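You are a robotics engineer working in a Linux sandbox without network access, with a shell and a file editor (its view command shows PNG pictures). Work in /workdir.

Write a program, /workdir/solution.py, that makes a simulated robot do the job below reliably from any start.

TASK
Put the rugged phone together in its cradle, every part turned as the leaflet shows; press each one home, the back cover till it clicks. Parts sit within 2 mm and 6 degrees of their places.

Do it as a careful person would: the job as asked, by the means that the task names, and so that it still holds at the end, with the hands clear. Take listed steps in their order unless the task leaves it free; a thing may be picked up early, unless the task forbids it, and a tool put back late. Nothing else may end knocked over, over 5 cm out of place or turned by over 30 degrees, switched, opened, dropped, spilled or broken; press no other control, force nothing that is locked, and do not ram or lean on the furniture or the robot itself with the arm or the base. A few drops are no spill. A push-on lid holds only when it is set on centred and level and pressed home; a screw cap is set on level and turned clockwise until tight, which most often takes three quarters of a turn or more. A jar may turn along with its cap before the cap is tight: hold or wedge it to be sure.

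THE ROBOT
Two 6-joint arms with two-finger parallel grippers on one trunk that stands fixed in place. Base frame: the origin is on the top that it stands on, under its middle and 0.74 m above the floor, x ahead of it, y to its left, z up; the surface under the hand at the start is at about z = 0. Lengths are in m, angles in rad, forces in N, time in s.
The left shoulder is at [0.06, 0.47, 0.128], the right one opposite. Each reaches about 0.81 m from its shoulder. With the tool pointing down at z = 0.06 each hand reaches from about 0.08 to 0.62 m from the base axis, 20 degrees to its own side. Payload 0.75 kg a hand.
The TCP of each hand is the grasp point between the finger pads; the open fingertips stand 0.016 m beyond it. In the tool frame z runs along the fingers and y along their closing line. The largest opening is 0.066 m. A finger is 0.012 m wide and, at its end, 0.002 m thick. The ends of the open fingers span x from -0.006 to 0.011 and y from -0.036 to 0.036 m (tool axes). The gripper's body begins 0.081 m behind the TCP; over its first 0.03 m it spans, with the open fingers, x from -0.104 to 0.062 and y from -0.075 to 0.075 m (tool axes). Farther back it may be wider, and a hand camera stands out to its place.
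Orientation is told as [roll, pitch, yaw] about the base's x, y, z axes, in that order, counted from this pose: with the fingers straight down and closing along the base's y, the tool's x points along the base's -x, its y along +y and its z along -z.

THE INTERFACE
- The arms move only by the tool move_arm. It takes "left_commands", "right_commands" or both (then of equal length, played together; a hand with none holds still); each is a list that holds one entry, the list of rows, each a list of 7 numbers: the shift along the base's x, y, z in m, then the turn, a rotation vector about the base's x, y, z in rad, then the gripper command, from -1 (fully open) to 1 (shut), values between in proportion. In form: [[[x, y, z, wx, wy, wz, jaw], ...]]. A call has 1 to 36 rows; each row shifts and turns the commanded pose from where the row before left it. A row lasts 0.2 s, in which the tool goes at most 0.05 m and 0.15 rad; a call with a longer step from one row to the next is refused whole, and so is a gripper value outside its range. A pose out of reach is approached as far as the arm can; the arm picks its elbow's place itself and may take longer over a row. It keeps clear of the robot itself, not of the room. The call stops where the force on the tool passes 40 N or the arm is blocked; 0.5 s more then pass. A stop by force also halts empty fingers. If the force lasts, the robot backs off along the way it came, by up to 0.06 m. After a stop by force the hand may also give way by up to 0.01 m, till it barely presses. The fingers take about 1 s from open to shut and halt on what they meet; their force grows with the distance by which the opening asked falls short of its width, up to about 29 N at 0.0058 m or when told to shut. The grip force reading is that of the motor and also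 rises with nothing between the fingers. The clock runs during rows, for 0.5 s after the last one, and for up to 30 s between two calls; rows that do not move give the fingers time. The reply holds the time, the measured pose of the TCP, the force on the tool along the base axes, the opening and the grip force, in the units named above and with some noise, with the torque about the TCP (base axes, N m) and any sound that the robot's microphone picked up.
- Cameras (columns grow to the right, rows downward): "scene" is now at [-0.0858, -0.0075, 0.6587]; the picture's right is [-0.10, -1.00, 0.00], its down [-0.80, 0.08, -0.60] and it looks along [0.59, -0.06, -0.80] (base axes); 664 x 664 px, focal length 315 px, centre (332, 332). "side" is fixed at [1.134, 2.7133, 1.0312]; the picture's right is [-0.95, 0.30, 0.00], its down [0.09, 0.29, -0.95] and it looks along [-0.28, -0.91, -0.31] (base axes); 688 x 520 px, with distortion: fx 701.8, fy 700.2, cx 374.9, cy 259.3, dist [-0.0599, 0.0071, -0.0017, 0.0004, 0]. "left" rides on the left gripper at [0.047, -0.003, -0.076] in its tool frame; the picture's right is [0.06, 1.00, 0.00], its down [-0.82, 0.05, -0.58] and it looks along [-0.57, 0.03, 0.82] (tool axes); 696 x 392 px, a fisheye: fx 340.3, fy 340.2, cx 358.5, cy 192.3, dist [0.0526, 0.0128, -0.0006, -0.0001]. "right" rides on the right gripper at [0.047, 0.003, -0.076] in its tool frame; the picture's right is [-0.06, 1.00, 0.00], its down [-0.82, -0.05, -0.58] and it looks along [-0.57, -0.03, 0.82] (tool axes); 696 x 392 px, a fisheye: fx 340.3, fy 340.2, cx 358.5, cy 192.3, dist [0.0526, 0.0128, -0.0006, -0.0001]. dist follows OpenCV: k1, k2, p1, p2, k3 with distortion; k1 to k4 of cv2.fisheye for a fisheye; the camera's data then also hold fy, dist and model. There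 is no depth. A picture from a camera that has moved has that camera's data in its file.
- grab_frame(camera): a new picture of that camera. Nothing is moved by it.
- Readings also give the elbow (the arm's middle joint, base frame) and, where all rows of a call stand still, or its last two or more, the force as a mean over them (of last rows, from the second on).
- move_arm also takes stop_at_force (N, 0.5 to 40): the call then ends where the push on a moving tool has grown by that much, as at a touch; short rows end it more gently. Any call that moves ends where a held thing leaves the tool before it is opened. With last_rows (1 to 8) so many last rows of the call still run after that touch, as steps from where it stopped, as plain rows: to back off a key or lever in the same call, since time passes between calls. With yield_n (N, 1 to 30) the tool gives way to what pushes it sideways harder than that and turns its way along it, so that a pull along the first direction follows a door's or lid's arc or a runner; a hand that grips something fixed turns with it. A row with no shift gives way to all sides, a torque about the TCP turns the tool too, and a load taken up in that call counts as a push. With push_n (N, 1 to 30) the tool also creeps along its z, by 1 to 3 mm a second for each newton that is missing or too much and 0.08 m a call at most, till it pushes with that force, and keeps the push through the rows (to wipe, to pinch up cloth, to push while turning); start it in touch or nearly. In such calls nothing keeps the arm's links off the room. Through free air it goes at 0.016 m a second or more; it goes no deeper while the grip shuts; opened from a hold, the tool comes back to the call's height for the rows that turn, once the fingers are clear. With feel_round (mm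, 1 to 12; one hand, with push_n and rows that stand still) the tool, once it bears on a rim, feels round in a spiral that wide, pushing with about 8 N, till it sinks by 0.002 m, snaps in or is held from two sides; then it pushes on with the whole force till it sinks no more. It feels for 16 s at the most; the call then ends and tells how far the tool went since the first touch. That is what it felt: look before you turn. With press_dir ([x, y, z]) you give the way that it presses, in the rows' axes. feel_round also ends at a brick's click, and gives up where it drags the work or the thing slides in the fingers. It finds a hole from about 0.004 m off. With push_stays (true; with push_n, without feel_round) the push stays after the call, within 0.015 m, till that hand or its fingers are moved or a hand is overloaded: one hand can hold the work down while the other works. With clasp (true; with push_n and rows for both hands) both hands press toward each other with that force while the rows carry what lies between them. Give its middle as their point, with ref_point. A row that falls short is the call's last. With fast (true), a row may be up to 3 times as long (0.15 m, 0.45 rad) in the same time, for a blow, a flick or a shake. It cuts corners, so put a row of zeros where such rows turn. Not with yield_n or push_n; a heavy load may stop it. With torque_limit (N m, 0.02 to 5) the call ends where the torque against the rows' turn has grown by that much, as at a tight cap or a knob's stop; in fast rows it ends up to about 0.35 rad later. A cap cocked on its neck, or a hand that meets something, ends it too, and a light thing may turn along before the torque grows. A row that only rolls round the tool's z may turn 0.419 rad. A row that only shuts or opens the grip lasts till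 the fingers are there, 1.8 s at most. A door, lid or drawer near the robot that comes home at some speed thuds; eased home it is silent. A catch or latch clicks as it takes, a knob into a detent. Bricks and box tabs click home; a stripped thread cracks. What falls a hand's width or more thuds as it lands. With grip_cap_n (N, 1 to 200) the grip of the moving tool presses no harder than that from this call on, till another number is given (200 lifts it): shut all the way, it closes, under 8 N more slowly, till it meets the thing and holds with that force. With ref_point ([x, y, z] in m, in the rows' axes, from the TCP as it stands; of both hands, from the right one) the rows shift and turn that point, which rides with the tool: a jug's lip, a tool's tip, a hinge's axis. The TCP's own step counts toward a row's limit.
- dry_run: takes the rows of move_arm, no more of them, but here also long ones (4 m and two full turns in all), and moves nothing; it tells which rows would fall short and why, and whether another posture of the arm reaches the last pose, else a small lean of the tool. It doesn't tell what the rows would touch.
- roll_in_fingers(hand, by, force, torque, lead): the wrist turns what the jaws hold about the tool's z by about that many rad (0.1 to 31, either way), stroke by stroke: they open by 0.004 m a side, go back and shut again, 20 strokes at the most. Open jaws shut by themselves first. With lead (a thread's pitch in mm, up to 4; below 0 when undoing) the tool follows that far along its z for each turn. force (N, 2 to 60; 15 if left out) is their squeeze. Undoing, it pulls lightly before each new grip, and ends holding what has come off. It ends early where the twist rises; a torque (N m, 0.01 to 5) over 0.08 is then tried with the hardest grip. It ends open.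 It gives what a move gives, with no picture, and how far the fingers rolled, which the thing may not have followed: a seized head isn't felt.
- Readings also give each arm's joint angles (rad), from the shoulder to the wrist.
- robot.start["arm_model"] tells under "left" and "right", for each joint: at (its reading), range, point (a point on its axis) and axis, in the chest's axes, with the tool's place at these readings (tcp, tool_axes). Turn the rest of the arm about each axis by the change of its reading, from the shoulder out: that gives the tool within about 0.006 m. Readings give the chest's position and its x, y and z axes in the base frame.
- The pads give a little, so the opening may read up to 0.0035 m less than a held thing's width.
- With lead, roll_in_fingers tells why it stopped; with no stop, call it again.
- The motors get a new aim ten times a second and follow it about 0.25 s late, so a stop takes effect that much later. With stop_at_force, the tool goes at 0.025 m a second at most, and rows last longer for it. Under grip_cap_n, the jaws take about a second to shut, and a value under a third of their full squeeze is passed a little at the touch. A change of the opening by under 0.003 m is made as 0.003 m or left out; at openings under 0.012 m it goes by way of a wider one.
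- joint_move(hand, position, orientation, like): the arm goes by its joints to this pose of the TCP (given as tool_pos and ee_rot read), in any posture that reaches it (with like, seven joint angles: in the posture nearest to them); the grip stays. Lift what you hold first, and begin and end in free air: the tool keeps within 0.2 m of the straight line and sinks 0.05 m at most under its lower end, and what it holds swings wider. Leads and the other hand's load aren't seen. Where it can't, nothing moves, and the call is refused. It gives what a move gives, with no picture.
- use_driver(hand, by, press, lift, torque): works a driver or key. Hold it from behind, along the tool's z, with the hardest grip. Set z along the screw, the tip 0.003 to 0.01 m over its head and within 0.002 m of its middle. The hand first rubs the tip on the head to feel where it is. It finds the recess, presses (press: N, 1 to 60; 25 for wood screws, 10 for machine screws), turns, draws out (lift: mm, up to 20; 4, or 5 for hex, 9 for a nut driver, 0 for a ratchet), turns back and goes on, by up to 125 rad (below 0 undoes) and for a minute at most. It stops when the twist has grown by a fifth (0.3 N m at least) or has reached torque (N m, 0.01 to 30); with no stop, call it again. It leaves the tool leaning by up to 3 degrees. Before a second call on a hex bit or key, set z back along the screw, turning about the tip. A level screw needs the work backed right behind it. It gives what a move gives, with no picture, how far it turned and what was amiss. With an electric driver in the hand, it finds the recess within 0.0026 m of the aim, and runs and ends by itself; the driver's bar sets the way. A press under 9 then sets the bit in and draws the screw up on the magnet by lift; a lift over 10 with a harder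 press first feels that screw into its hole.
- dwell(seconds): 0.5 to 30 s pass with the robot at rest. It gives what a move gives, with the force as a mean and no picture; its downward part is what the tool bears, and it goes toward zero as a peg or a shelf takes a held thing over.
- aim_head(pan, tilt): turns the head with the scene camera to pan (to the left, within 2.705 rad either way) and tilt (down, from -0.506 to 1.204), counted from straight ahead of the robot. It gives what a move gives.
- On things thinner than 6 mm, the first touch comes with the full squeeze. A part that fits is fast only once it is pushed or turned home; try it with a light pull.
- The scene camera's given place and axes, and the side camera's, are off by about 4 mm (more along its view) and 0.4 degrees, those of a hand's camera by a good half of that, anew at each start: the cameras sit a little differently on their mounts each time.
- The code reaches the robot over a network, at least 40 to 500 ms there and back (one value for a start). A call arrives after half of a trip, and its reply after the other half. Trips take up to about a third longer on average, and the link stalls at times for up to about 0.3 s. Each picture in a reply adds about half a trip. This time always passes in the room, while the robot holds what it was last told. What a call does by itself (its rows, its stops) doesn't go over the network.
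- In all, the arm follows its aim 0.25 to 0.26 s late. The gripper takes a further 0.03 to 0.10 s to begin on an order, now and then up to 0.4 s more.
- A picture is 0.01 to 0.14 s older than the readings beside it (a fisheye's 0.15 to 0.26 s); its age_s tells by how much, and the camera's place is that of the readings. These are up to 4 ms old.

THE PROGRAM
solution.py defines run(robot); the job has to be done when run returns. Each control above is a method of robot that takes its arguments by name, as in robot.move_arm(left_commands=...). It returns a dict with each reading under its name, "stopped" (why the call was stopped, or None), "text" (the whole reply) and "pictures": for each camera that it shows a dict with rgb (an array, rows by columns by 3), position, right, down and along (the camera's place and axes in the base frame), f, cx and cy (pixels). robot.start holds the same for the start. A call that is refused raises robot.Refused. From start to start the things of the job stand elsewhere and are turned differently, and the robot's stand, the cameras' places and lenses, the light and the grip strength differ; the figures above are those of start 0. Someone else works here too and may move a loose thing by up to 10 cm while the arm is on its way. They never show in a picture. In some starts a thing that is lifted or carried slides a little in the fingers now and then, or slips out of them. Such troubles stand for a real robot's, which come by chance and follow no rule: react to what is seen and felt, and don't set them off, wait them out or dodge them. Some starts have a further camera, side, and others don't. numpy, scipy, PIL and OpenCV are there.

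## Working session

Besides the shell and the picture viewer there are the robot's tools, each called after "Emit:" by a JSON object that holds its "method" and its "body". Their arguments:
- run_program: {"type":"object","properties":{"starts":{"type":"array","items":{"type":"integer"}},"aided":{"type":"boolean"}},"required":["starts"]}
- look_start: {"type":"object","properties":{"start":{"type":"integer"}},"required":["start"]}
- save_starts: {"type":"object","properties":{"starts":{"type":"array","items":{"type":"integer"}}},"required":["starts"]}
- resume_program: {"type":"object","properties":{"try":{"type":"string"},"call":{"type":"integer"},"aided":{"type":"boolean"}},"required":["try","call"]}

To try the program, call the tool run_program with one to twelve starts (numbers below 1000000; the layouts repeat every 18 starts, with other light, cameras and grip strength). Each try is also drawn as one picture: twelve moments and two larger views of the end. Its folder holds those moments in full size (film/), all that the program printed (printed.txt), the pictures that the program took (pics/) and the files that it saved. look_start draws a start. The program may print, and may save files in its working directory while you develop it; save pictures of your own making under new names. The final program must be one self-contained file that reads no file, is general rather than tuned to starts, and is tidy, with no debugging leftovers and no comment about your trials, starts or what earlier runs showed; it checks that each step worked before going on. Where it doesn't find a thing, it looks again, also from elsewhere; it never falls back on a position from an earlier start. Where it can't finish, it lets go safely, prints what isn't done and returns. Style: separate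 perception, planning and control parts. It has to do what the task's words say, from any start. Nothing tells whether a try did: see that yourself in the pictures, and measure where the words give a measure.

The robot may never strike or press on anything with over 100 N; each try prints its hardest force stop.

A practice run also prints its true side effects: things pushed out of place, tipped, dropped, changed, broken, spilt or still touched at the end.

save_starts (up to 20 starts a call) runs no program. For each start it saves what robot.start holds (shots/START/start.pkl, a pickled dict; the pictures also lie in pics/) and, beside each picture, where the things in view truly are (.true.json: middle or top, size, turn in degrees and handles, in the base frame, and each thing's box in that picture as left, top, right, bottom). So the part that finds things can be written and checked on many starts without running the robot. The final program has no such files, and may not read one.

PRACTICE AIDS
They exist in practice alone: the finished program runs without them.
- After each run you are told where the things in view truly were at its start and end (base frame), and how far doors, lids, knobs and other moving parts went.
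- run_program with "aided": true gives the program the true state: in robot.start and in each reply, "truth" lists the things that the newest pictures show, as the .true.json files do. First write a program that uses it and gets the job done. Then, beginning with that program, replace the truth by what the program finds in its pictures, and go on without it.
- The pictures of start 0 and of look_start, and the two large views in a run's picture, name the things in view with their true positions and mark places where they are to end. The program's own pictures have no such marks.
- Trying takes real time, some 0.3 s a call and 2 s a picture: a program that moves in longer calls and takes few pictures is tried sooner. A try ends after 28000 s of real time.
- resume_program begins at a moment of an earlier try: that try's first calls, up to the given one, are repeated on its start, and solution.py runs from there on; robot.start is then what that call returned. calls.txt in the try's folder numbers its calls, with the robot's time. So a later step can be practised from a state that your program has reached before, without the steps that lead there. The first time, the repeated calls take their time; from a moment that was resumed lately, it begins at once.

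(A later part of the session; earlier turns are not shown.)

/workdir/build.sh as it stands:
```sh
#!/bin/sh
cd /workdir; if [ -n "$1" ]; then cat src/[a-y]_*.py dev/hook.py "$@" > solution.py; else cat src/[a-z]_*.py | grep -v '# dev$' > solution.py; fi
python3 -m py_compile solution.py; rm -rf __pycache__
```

```bash
cd /workdir; n=$(grep -n "SETBACK battery" runs/032_start46/notes.txt | head -1 | cut -d: -f1); sed -n "$((n-62)),$((n+45))p" runs/032_start46/notes.txt | grep -v "look\|slid\|mark\|liftoff\|risen\|located\|likeness" | cut -c1-150
```

```text
874 hold 83.65 0.95 [ 0.28 -0.08  5.03] [-0.14 -0.08 -0.   -0.   -0.29 -0.11] 28.9
874 phone 239.0 0.74 [-0.1  -0.13 -0.01 -0.    0.03  0.64]
879 glide [ 1.74 -1.44 -3.25 -0.41 -0.58  0.07] [0.7  0.11 1.9 ]
882 hover [ 0.93 -0.64 -1.39 -0.13 -0.11  0.04]
884 hold 83.65 0.94 [ 0.29 -0.08  5.03] [-0.13 -0.08 -0.   -0.01 -0.26 -0.08] 28.9
884 phone 239.18 0.72 [-0.52  0.04  0.    0.    0.03  0.54]
890 glide [-0.79  0.57 -2.58  0.27  0.23 -0.01] [0.39 0.41 1.4 ]
894 hold 83.65 0.93 [ 0.29 -0.09  5.03] [-0.13 -0.09 -0.   -0.01 -0.25 -0.05] 28.9
894 phone 236.88 0.74 [-0.59 -0.01  0.12  0.    0.04  0.56]
898 glide [-0.32  0.03 -3.07 -0.04  0.03  0.71] [ 1.01 -0.38  0.7 ]
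905 DEPTH loudspeaker 5.03 -0.78 [-0.25 -0.04] 4.6
911 phone 284.09 0.74 [-0.29 -0.14  0.03  0.01  0.03  0.54]
911 SEATED loudspeaker 107.65 0.82 [ 0.46  0.03  0.27 -0.31 -0.78 -0.36] (array([-0.06,  0.63, -0.01, -0.54]), 'tilt', 0)
912 hover [ 1.38  0.08 -1.17 -0.03 -0.08 -0.03]
918 lean 6 [54.77 15.9  22.17] [-0.94 -0.32  5.16] 
919 lean 12 [54.84 15.8  21.92] [-3.64  1.38 13.83] 
920 lean 17 [55.04 15.8  21.92] [-0.56 -0.21 14.69] 
921 lean 22 [55.2  15.71 21.59] [-1.7  -0.01 21.02] 
922 PRESSED loudspeaker False [-1.1   0.34  0.61  0.43  0.46 -0.24] [ 1.85 -2.35  7.3 ]
927 phone 287.52 0.78 [-0.11  0.11  0.07 -0.01  0.02  0.57]
927 SEATED loudspeaker 103.65 0.78 [ 0.41  0.09  0.14 -0.7  -0.09  0.06] (array([-0.24,  0.35, -0.05, -0.57]), 'tilt', 0)
927 HOME loudspeaker -0.61 0.14 0.71
927 CHECKPOINT
927 pick battery left [ 0.33 -0.   -0.95] (90, 0) 10.9
933 hover [1.49 1.25 0.18 0.13 0.05 0.06]
938 gate [-0.07  0.16 -0.24 -0.07  0.16 -0.52]
941 glide [ 0.36  1.84  0.19  0.13 -0.05 -0.25] [0.89 0.32 1.4 ]
942 rested [ 1.14  2.47  0.51  0.32 -0.26 -0.2 ] [-2.56 -2.15 -0.1 ]
945 hover [-0.17  0.64 -2.4  -0.    0.02  0.04]
949 gate [ 1.55  1.36  0.92  0.44 -0.55  0.14]
954 glide [-0.48 -1.09  0.19  0.3  -0.26 -0.15] [-0.08 -1.    1.  ]
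955 rested [-2.09 -2.43 -2.54  0.1   0.11 -0.1 ] [1.9  0.24 0.9 ]
955 SETBACK battery the fingers did not get to it
955 CHECKPOINT
967 stray 0.72 0.54
967 SEEK battery 3 1.55 [ 25.25 130.14  17.61] 1.83 (array([-0.25, -0.14, -0.61, -0.11]), 'tilt', 0)
967 pick battery right [-0.33  0.   -0.95] (90, 0) 10.9
971 hover [-0.5   0.24 -1.47 -0.15  0.06  0.16]
975 gate [-0.64  0.78 -1.07 -0.11  0.14  0.14]
978 glide [-1.7   1.02  0.26  0.47  0.38 -0.64] [ 3.44 -1.73  0.6 ]
979 rested [-1.73  0.69 -0.01  0.36  0.43 -0.66] [ 3.65 -2.33 -1.3 ]
987 gate [ 0.39 -0.25 -1.14  0.04 -0.14  0.38]
989 glide [-0.25  2.07 -0.4   0.31  0.02  0.09] [-3.14  1.94  1.2 ]
990 rested [-1.15  1.97 -0.05  0.29  0.31  0.15] [ 0.31 -0.39 -0.5 ]
993 hover [ 1.26 -0.86  0.18 -0.23 -0.27  0.13]
997 gate [-2.21  2.36  1.84  0.54  0.77  0.24]
1000 hover [ 1.64  0.54 -1.54  0.14 -0.08 -0.31]
1005 gate [-0.41  0.14 -0.91 -0.16 -0.19  0.01]
1009 glide [-0.66 -0.28 -0.49 -0.05 -0.06  0.29] [0.2 0.1 1.1]
```

```bash
cd /workdir && ./build.sh && wc -l solution.py && awk 'length>120' solution.py | wc -l && python3 -m pyflakes solution.py 2>&1 | head; grep -n -i -E "dev|debug|trial|start [0-9]|truth|open\(" solution.py | head -30
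```

```text
2024 solution.py
0
python3.13: No module named pyflakes
```

```bash
cd /workdir && sed -n 1,520p solution.py
```

```text
"""Puts the rugged phone together in its cradle.

All lengths are in millimetres. The world frame is that of the cradle: x runs along the phone from
its camera end to its speaker end, y across it, away from the robot, and z up from the table.
"""
from collections import Counter
from copy import copy
from dataclasses import dataclass, replace
from functools import lru_cache, partial
from itertools import product

import cv2
import numpy as np
from scipy.ndimage import gaussian_filter1d
from scipy.spatial.distance import cdist
from scipy.spatial.transform import Rotation

# ======================================================================================
# Geometry
# ======================================================================================

UP = np.array([0.0, 0.0, 1.0])
SQUARE = np.array([(1, 1), (-1, 1), (-1, -1), (1, -1)])


def rotation(vector):
    return cv2.Rodrigues(np.asarray(vector, float))[0]


def rotation_vector(matrix):
    return Rotation.from_matrix(matrix).as_rotvec()


def make_pose(position=(0, 0, 0), axes=np.eye(3)):
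    pose = np.eye(4)
    pose[:3, :3], pose[:3, 3] = axes, position
    return pose


def level_pose(x, y, z, yaw=0.0):
    return make_pose((x, y, z), rotation((0, 0, yaw)))


def inverse(pose):
    return make_pose(-pose[:3, :3].T @ pose[:3, 3], pose[:3, :3].T)


def apply(pose, points):
    return np.asarray(points, float) @ pose[:3, :3].T + pose[:3, 3]


def nudged(pose, step):
    """The pose shifted by step[:3] and turned about its own origin by step[3:], in outer axes."""
    return make_pose(pose[:3, 3] + step[:3], rotation(step[3:]) @ pose[:3, :3])


def shifted(pose, x=0.0, y=0.0, z=0.0):
    return make_pose(pose[:3, 3] + (x, y, z), pose[:3, :3])


def step_between(start, end):
    """The step with which nudged(start, step) is end."""
    return np.r_[end[:3, 3] - start[:3, 3], rotation_vector(end[:3, :3] @ start[:3, :3].T)]


def yaw_of(pose):
    return np.arctan2(pose[1, 0], pose[0, 0])


def tilt_of(pose):
    """The angle between the pose's z and the vertical, up or down."""
    return np.arccos(min(1.0, abs(pose[2, 2])))


def tumbled(pose):
    """Whether a part in this pose lies on its side or upside down."""
    return pose[2, 2] < 0.65


def levelled(pose, z):
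    return level_pose(*pose[:2, 3], z, yaw_of(pose))


def wrapped(angle, period=2 * np.pi):
    return (angle + period / 2) % period - period / 2


def unit(vectors):
    return vectors / (np.linalg.norm(vectors, axis=-1, keepdims=True) + 1e-12)


def orthonormal(columns):
    left, _, right = np.linalg.svd(np.array(columns, float).T)
    return left @ right


def twists(axes, points, origin):
    """As columns, the steps that a frame at the origin makes per radian about axes through points."""
    return np.c_[np.cross(axes, origin - points), axes].T


def spread(shift, degrees):
    """Covariance of a pose that is uncertain by so many millimetres and degrees."""
    sigma = np.r_[np.broadcast_to(shift, 3), np.radians(np.broadcast_to(degrees, 3))]
    return np.diag(sigma ** 2)


def depths(points, solids):
    """How deep each point lies under the top of a solid, given as the pose of its foot and its size."""
    depth = np.zeros(points.shape[:-1])
    for pose, size in solids:
        local = apply(inverse(pose), points)
        inside = np.all(abs(local[..., :2]) < np.array(size[:2]) / 2, axis=-1)
        depth = np.maximum(depth, inside * (size[2] - local[..., 2]))
    return depth


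class Linkage:
    """Six joints that carry a tool. forward(joints) gives the tool's pose, the axes and points on them."""

    def solve(self, pose, joints):
        """The joint angles near the given ones that bring the tool nearest to the pose."""
        weight = np.array([1, 1, 1, 300, 300, 300])
        for _ in range(40):
            tool, axes, points = self.forward(joints)
            miss = step_between(tool, pose) * weight
            if np.abs(miss).max() < 2e-3:
                break
            slopes = twists(axes, points, tool[:3, 3]) * weight[:, None]
            change = np.linalg.solve(slopes.T @ slopes + np.eye(6), slopes.T @ miss)
            joints = joints + change / max(1.0, np.abs(change).max() / 0.4)
        return joints


class Chain(Linkage):
    """An arm's nominal kinematics in the robot's base frame, by which it is read and commanded."""
    JOINTS = [0, 1, 3, 4, 5, 6]

    def __init__(self, model, chest):
        self.rest = np.array(model["at"])[self.JOINTS]
        self.limits = np.array(model["range"])[self.JOINTS]
        self.points = 1000 * (np.array(model["point"])[self.JOINTS] + chest)
        self.axes = unit(np.array(model["axis"])[self.JOINTS])
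        self.tool = make_pose(1000 * (np.array(model["tcp"]) + chest), orthonormal(model["tool_axes"]))

    def forward(self, joints):
        pose, axes, points = np.eye(4), [], []
        for axis, point, angle in zip(self.axes, self.points, joints - self.rest):
            axes.append(pose[:3, :3] @ axis)
            points.append(apply(pose, point))
            turn = rotation(axis * angle)
            pose = pose @ make_pose(point - turn @ point, turn)
        return pose @ self.tool, np.array(axes), np.array(points)


# ======================================================================================
# The phone, as the leaflet shows it
# ======================================================================================

MAT_TOP, RISER_TOP, FLOOR, BOARD_TOP, LEDGE, FENCE_TOP = 10.0, 17.0, 14.0, 17.7, 15.0, 16.5
MAT_CORNERS = ((-350, -105), (350, 195))
MAT = (85, 135, 175)
BLACK, GREY, SILVER, WHITE = (50, 53, 55), (110, 116, 120), (150, 157, 160), (215, 225, 225)
GOLD, BRASS, GREEN, LENS, ORANGE = (165, 140, 65), (200, 178, 88), (48, 102, 76), (45, 53, 90), (215, 118, 55)
LESS_GREEN, BRIGHTER, DULLER = (0.8, -1.3, 0.7), (1, 0.3, 0.3), (-1, -0.3, -0.3)


@dataclass(frozen=True)
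class Shape:
    """A rectangle or disc on a part, seen from above; raised ones have sides that show.

    contrast is the colour's change outwards at its edge, or zero where any change will do.
    """
    length: float
    width: float
    top: float
    colour: tuple
    x: float = 0.0
    y: float = 0.0
    contrast: tuple = (0, 0, 0)
    round: bool = False
    raised: bool = False


@dataclass(frozen=True)
class Part:
    """The first shape is the body. In the phone the fingers have room along grip_axis, down to grip_height.

    symmetry is the number of turns in which it looks the same, or zero for a round part.
    """
    name: str
    shapes: tuple
    seat: tuple
    symmetry: int
    grip_axis: int = 0
    grip_height: float = 4.7
    snaps: bool = False
    press_spot: tuple = (0, 0)

    @property
    def body(self):
        return self.shapes[0]

    @property
    def size(self):
        return np.array([self.body.length, self.body.width, max(shape.top for shape in self.shapes)])

    @property
    def handle(self):
        """The first shape that reaches up between the fingers."""
        return next(shape for shape in self.shapes if shape.top > self.grip_height)

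    @property
    def middle(self):
        return UP * self.body.top / 2

    @property
    def rim(self):
        """The corners of the body's foot, anticlockwise."""
        angles = np.arange(12) * np.pi / 6
        corners = np.c_[np.cos(angles), np.sin(angles)] if self.body.round else SQUARE
        return np.c_[corners * self.size[:2] / 2, np.zeros(len(corners))]

    def corners(self, pose):
        return apply(pose, np.r_[self.rim, self.rim + 2 * self.middle])

    def heights(self, pose):
        """The heights of the body's lowest and highest corner in a pose."""
        return np.sort(self.corners(pose)[:, 2])[[0, -1]]

    def colours(self, x, y, ground):
        """The colours and heights of the part's top at some places."""
        colours, heights = np.full(x.shape + (3,), ground, np.float32), np.zeros(x.shape)
        for shape in self.shapes:
            u, v = abs(x - shape.x) / shape.length, abs(y - shape.y) / shape.width
            inside = (np.hypot(u, v) if shape.round else np.maximum(u, v)) < 0.5
            colours[inside], heights[inside] = shape.colour, shape.top
        return colours, heights


patch, box = Shape, partial(Shape, raised=True)


def disc(diameter, *args, **options):
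    return Shape(diameter, diameter, *args, round=True, **options)


def socket(length, width, y):
    """A silver fence on the main board."""
    return (patch(length + 2.9, width + 2.9, 5.1, SILVER, -1.5, y, DULLER),
            patch(length + 0.55, width + 0.45, 5.1, GREEN, -1.5, y, BRIGHTER))


def rings(diameter, top, x, y):
    return (disc(diameter, top, GOLD, i * x, j * y, DULLER) for i in (1, -1) for j in (1, -1))


MAIN_BOARD = Part("main board", (
    box(29, 56, 3.7, GREEN, contrast=LESS_GREEN), patch(3.4, 18.2, 4.0, GOLD, 12.7, 0, DULLER),
    *rings(3.3, 3.9, 11.6, 25.7), *socket(20, 17, 17), *socket(19, 13, -2), *socket(16, 12, -19)),
    (-45, 0, FLOOR), 1, 0, 1.6, press_spot=(-1.5, 6.5))
COVER = Part("back cover", (
    box(171.5, 81.5, 10, ORANGE), patch(21, 40, 11, BLACK, -71.6, 16.1), disc(34, 19, BLACK, raised=True)),
    (0, 0, 16.0), 1, 0, 12.5, True)
PARTS = (
    MAIN_BOARD,
    Part("storage module", (box(16, 12, 4.6, (48, 97, 186)), patch(9.6, 7.2, 4.8, BLACK)),
         (-46.5, -19, BOARD_TOP), 2, 0, 2.2, True),
    Part("card reader", (box(19, 13, 4.7, BRASS), *(patch(0.8, 9.8, 4.7, GOLD, x) for x in (-7.4, 0, 7.4)),
                         *(patch(14.8, 0.8, 4.7, GOLD, 0, y) for y in (-4.6, 0, 4.6))),
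         (-46.5, -2, BOARD_TOP), 2, 0, 2.2, True),
    Part("shield can", (box(20, 17, 5.0, WHITE), *(disc(1.4, 5.0, GREY, x, y) for x in (-6, 0, 6) for y in (-4, 4))),
         (-46.5, 17, BOARD_TOP), 2, 0, 2.2, True),
    Part("wide camera", (box(13.9, 13.9, 8, (130, 80, 52)), disc(10.4, 9.2, BLACK, raised=True), disc(6.4, 9.6, LENS)),
         (-72, 6, FLOOR), 4, snaps=True),
    Part("main camera", (box(17, 17, 8, SILVER), disc(13.5, 9.2, BLACK, raised=True), disc(8.3, 9.7, LENS)),
         (-72, 25, FLOOR), 4, snaps=True),
    Part("earpiece", (box(12, 15, 7.4, (185, 62, 62)), patch(7.8, 10.7, 7.7, (180, 135, 138))), (-72, -26, FLOOR), 2),
    Part("front camera", (box(11, 11, 7.7, WHITE), patch(6, 6, 7.9, GOLD)), (-72, -10, FLOOR), 4, snaps=True),
    Part("earphone socket", (box(14, 12, 7.4, (220, 200, 85)),
                             *(patch(1.5, 12, 7.6, (190, 192, 170), x) for x in (-4, 0, 4))),
         (73.5, -24, FLOOR), 2),
    Part("charging board", (box(13.6, 42, 4.0, GREEN, contrast=LESS_GREEN), box(8.6, 8.6, 6.8, SILVER, 2.5, 0, DULLER),
                            *rings(2.1, 4.0, 5.6, 19.4)), (73.5, 10, FLOOR), 1, 1, 1.8, True),
    Part("coin motor", (disc(13, 7.9, SILVER, raised=True), disc(8.6, 7.9, (120, 88, 172))), (54.5, -17, FLOOR), 0, 1),
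    Part("loudspeaker", (box(17.9, 29.9, 8.2, BLACK), patch(11.6, 19.6, 8.6, GREY)), (54.5, 16, FLOOR), 2, 1),
    Part("battery", (box(67.4, 55.1, 8.3, BLACK), patch(10.4, 18, 8.6, GOLD, -29.1)), (8, 0, FLOOR), 1, 1, 3.5),
    COVER,
)
MODULES = PARTS[1:4]
BARS = (box(86.8, 7.72, 17, WHITE, 0, 46.76), box(86.8, 7.72, 17, WHITE, 0, -46.76),
        box(7.73, 50.06, 17, WHITE, 91.78), box(7.73, 50.06, 17, WHITE, -91.78))
PADS = tuple(patch(6, 2.5, 14.1, GOLD, *part.seat[:2]) for part in PARTS[4:12]) + (patch(4, 18, 14.1, GOLD, -22),)
CRADLE = Part("cradle", (box(172.3, 82.2, LEDGE, GREY), *BARS), (0, 0, 0), 2)


def board_with(modules):
    """The main board and the modules that are snapped into its sockets, as one part."""
    shapes = [shape for shape in MAIN_BOARD.shapes if all(shape.y != module.seat[1] for module in modules)]
    board = MAIN_BOARD
    for module in modules:
        x, y, z = np.subtract(module.seat, MAIN_BOARD.seat)
        shapes += [replace(shape, x=shape.x + x, y=shape.y + y, top=shape.top + z) for shape in module.shapes]
        board = replace(board, shapes=tuple(shapes), press_spot=(x, y))
    return board


# ======================================================================================
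# Perception: cameras and edges
# ======================================================================================


class View:
    """A picture with its lens, placed in the world."""

    def __init__(self, picture, pose):
        self.pose = pose
        self.image = np.asarray(picture["rgb"], np.float32)
        self.focal = np.array([picture["f"], picture.get("fy", picture["f"])])
        self.centre = np.array([picture["cx"], picture["cy"]])
        self.fisheye = picture.get("model") == "fisheye"
        self.distortion = np.array(picture.get("dist", np.zeros(5)), float)
        self.clear = np.zeros(self.image.shape[:2], np.uint8)
        self.clear[4:-4, 4:-4] = 1

    @property
    def position(self):
        return self.pose[:3, 3]

    def at(self, pose):
        view = copy(self)
        view.pose = pose
        return view

    def project(self, points):
        local = (np.asarray(points, float) - self.position) @ self.pose[:3, :3]
        k = self.distortion
        if self.fisheye:
            radius = np.hypot(local[..., 0], local[..., 1]) + 1e-9
            angle = np.arctan2(radius, local[..., 2])
            s = np.minimum(angle, 1.6) ** 2
            scale = angle * (1 + s * (k[0] + s * (k[1] + s * (k[2] + s * k[3])))) / radius
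        else:
            depth = np.maximum(local[..., 2], 1.0)
            s = np.minimum((local[..., 0] ** 2 + local[..., 1] ** 2) / depth ** 2, 2.0)
            scale = (1 + s * (k[0] + s * (k[1] + s * k[4]))) / depth
        return local[..., :2] * scale[..., None] * self.focal + self.centre

    def sample(self, pixels, image=None):
        pixels = np.asarray(pixels, np.float32)
        grid = pixels.reshape(len(pixels), -1, 2)
        values = cv2.remap(self.image if image is None else image, grid, None, cv2.INTER_LINEAR)
        return values.reshape(pixels.shape[:-1] + values.shape[2:])

    def shows(self, pixels):
        return self.sample(pixels, self.clear) > 0

    def hide(self, outline):
        """Marks what lies behind a closed outline in space as unseen."""
        corners = np.asarray(outline, float)
        points = np.linspace(corners, np.roll(corners, -1, 0), 12, axis=1).reshape(-1, 3)
        pixels = [self.project(points).round().astype(np.int32)]
        self.clear = cv2.fillPoly(self.clear.copy(), pixels, 0)
        cv2.polylines(self.clear, pixels, True, 0, 7)

    def flatten(self, plane, size, scale):
        """The picture laid onto a plane around its origin, and which pixels of that are seen."""
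        x, y = (np.arange(-int(s * scale / 2), int(s * scale / 2) + 1) / scale for s in size)
        pixels = np.concatenate([self.project(apply(plane, np.stack(np.broadcast_arrays(x, band[:, None], 0.0), -1)))
                                 for band in np.array_split(y, 8)], dtype=np.float32)
        return self.sample(pixels), self.shows(pixels)


@dataclass
class Edges:
    """Points on edges. contrast is the colour's change outwards, or zero where any will do."""
    points: np.ndarray
    tangents: np.ndarray
    outwards: np.ndarray
    contrast: np.ndarray
    weights: np.ndarray

    @staticmethod
    def along(start, end, outwards, contrast=(0, 0, 0), weight=1.0, pitch=1.2, margin=0.8):
        start, end = np.array(start, float), np.array(end, float)
        length, tangent = np.linalg.norm(end - start), unit(end - start)
        count = max(1, int((length - 2 * margin) / pitch))
        reach = margin + (np.arange(count) + 0.5) / count * (length - 2 * margin)
        return Edges(start + reach[:, None] * tangent, *(np.tile(np.array(v, float), (count, 1))
                     for v in (tangent, outwards, contrast)), np.full(count, weight))

    @staticmethod
    def join(pieces):
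        return Edges(*(np.concatenate(column) for column in zip(*(vars(p).values() for p in pieces))))

    def __getitem__(self, chosen):
        return Edges(*(column[chosen] for column in vars(self).values()))

    def placed(self, pose):
        turn = pose[:3, :3].T
        return Edges(apply(pose, self.points), self.tangents @ turn, self.outwards @ turn,
                     self.contrast, self.weights)

    def in_sight(self, eye, solids):
        return self[~behind(eye, self.points, solids)]


def behind(eye, points, solids):
    """Which points are hidden by a solid, given as the pose of its foot and its size."""
    hidden = np.zeros(len(points), bool)
    for pose, size in solids:
        local = inverse(pose)
        origin, half = apply(local, eye), np.array(size[:2]) / 2 + 1.0
        way = apply(local, points) - origin + 1e-9
        near, far = (np.r_[-half, 0.0] - origin) / way, (np.r_[half, size[2] + 0.5] - origin) / way
        enters, leaves = np.minimum(near, far).max(1), np.maximum(near, far).min(1)
        hidden |= (enters < leaves) & (enters < 1)
    return hidden


def trace(view, edges, reach):
    """Seeks each edge within so many pixels: where it lies, its normal, and whether it is there."""
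    pixels = view.project(edges.points)
    tangents = unit(view.project(edges.points + 0.1 * edges.tangents) - pixels)
    normals = tangents[:, ::-1] * (1, -1)
    normals *= np.sign(((view.project(edges.points + 0.1 * edges.outwards) - pixels) * normals).sum(1))[:, None]
    across = np.arange(-reach - 2.5, reach + 2.51, 0.25)
    strip = (pixels[:, None, None] + normals[:, None, None] * across[:, None, None]
             + tangents[:, None, None] * np.array([-1.5, -0.5, 0.5, 1.5])[:, None])
    slope = 4 * gaussian_filter1d(view.sample(strip).mean(2), 2.5, axis=1, order=1)
    steepness, directed = np.linalg.norm(slope, axis=2), np.einsum("nsc,nc->ns", slope, unit(edges.contrast))
    strength = np.where(edges.contrast.any(1)[:, None], np.sqrt(steepness * np.maximum(directed, 0)), steepness)
    peaks = (strength > np.roll(strength, 1, 1)) & (strength >= np.roll(strength, -1, 1)) & (abs(across) <= reach)
    rating = np.where(peaks, strength, 0) * np.exp(-(across / reach) ** 2)
    rows, best = np.arange(len(pixels)), np.clip(rating.argmax(1), 1, len(across) - 2)
    before, top, after = (strength[rows, best + k] for k in (-1, 0, 1))
    offsets = across[best] + 0.125 * (before - after) / np.minimum(before - 2 * top + after, -1e-6)
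    found = (rating[rows, best] > 0) & (top > 4.0)
    return pixels + normals * np.clip(offsets, -reach, reach)[:, None], normals, found


@dataclass
class Fit:
    """A fitted pose, what the pictures alone tell about it, and how much of the model they show."""
    pose: np.ndarray
    covariance: np.ndarray
    information: np.ndarray
    pull: np.ndarray
    seen: float
    agreement: float


def fit_edges(scene, pose, covariance, reaches, moves_camera=False):
    """Moves a pose until edges lie on those in the pictures; scene(pose) lists views with their edges."""
    prior, stiffness = pose, np.linalg.inv(covariance)
    sign = -1.0 if moves_camera else 1.0
    for reach in reaches:
        matches, expected, start = [], 0.0, pose
        for view, edges in scene(pose):
            edges = edges[view.shows(view.project(edges.points))] if len(edges.points) else edges
            if len(edges.points):
                targets, normals, found = trace(view, edges, reach)
                matches.append((view, edges[found], targets[found], normals[found]))
                expected += edges.weights.sum()
        for _ in range(4):
            information, pull, agreeing = np.zeros((6, 6)), np.zeros(6), 0.0
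            change = pose @ inverse(start)
            for view, edges, targets, normals in matches:
                view = view.at(change @ view.pose) if moves_camera else view
                points = edges.points if moves_camera else apply(change, edges.points)
                pixels = view.project(points[:, None] + np.r_[np.zeros((1, 3)), 0.01 * np.eye(3)])
                misses = np.einsum("nkp,np->nk", targets[:, None] - pixels, normals)
                miss, slopes = misses[:, 0], (misses[:, :1] - misses[:, 1:]) / 0.01
                slopes = sign * np.c_[slopes, np.cross(points - pose[:3, 3], slopes)]
                weights = edges.weights / (1 + (4 * miss / reach) ** 2) / (0.45 * reach) ** 2
                information += slopes.T @ (slopes * weights[:, None])
                pull += slopes.T @ (weights * miss)
                agreeing += edges.weights[abs(miss) < 0.9].sum()
            step = np.linalg.solve(information + stiffness, pull + stiffness @ step_between(pose, prior))
            pose, pull = nudged(pose, step), pull - information @ step
    return Fit(pose, np.linalg.inv(information + stiffness), information, pull, expected,
               agreeing / max(expected, 1e-6))


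# ======================================================================================
# Perception: parts, cradle and fingers
# ======================================================================================

SIDES = ((1, 0, 0), (-1, 0, 0), (0, 1, 0), (0, -1, 0))


def side_of(shape, outwards, z):
    """The ends of one side of a rectangle at a height."""
    half = np.array([shape.length, shape.width, 0]) / 2
    middle, way = np.array([shape.x, shape.y, z]) + half * outwards, half * (1 - np.abs(outwards))
    return middle - way, middle + way


def facing(eye, point, outwards):
    """How far an upright face is turned to the eye: the tangent of the slant at which it shows."""
    return (eye - point) @ outwards / (eye[2] - point[2])


def body_edges(part, eye):
    """The edges of a part's bare body that show from an eye on any side of it."""
    sides, top = list(zip(part.rim, np.roll(part.rim, -1, 0))), 2 * part.middle
    shown = [(eye - start) @ np.cross(end - start, UP) > 0 for start, end in sides]
    pieces, pitch = [], max(1.2, part.body.length / 60)
    for k, (start, end) in enumerate(sides):
        for level, face_shown in ((top, eye[2] > top[2]), (0.0, eye[2] < 0)):
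            if shown[k] or face_shown:
                pieces.append(Edges.along(start + level, end + level, start + end, pitch=pitch))
        if shown[k] != shown[k - 1] or shown[k] and not part.body.round:
            pieces.append(Edges.along(start, start + top, start, weight=0.5))
    return Edges.join(pieces)


def part_edges(part, eye):
    """A part's edges in its own frame as they show from the eye, trusted by how sharp they are."""
    if unit(eye)[2] < 0.25:
```

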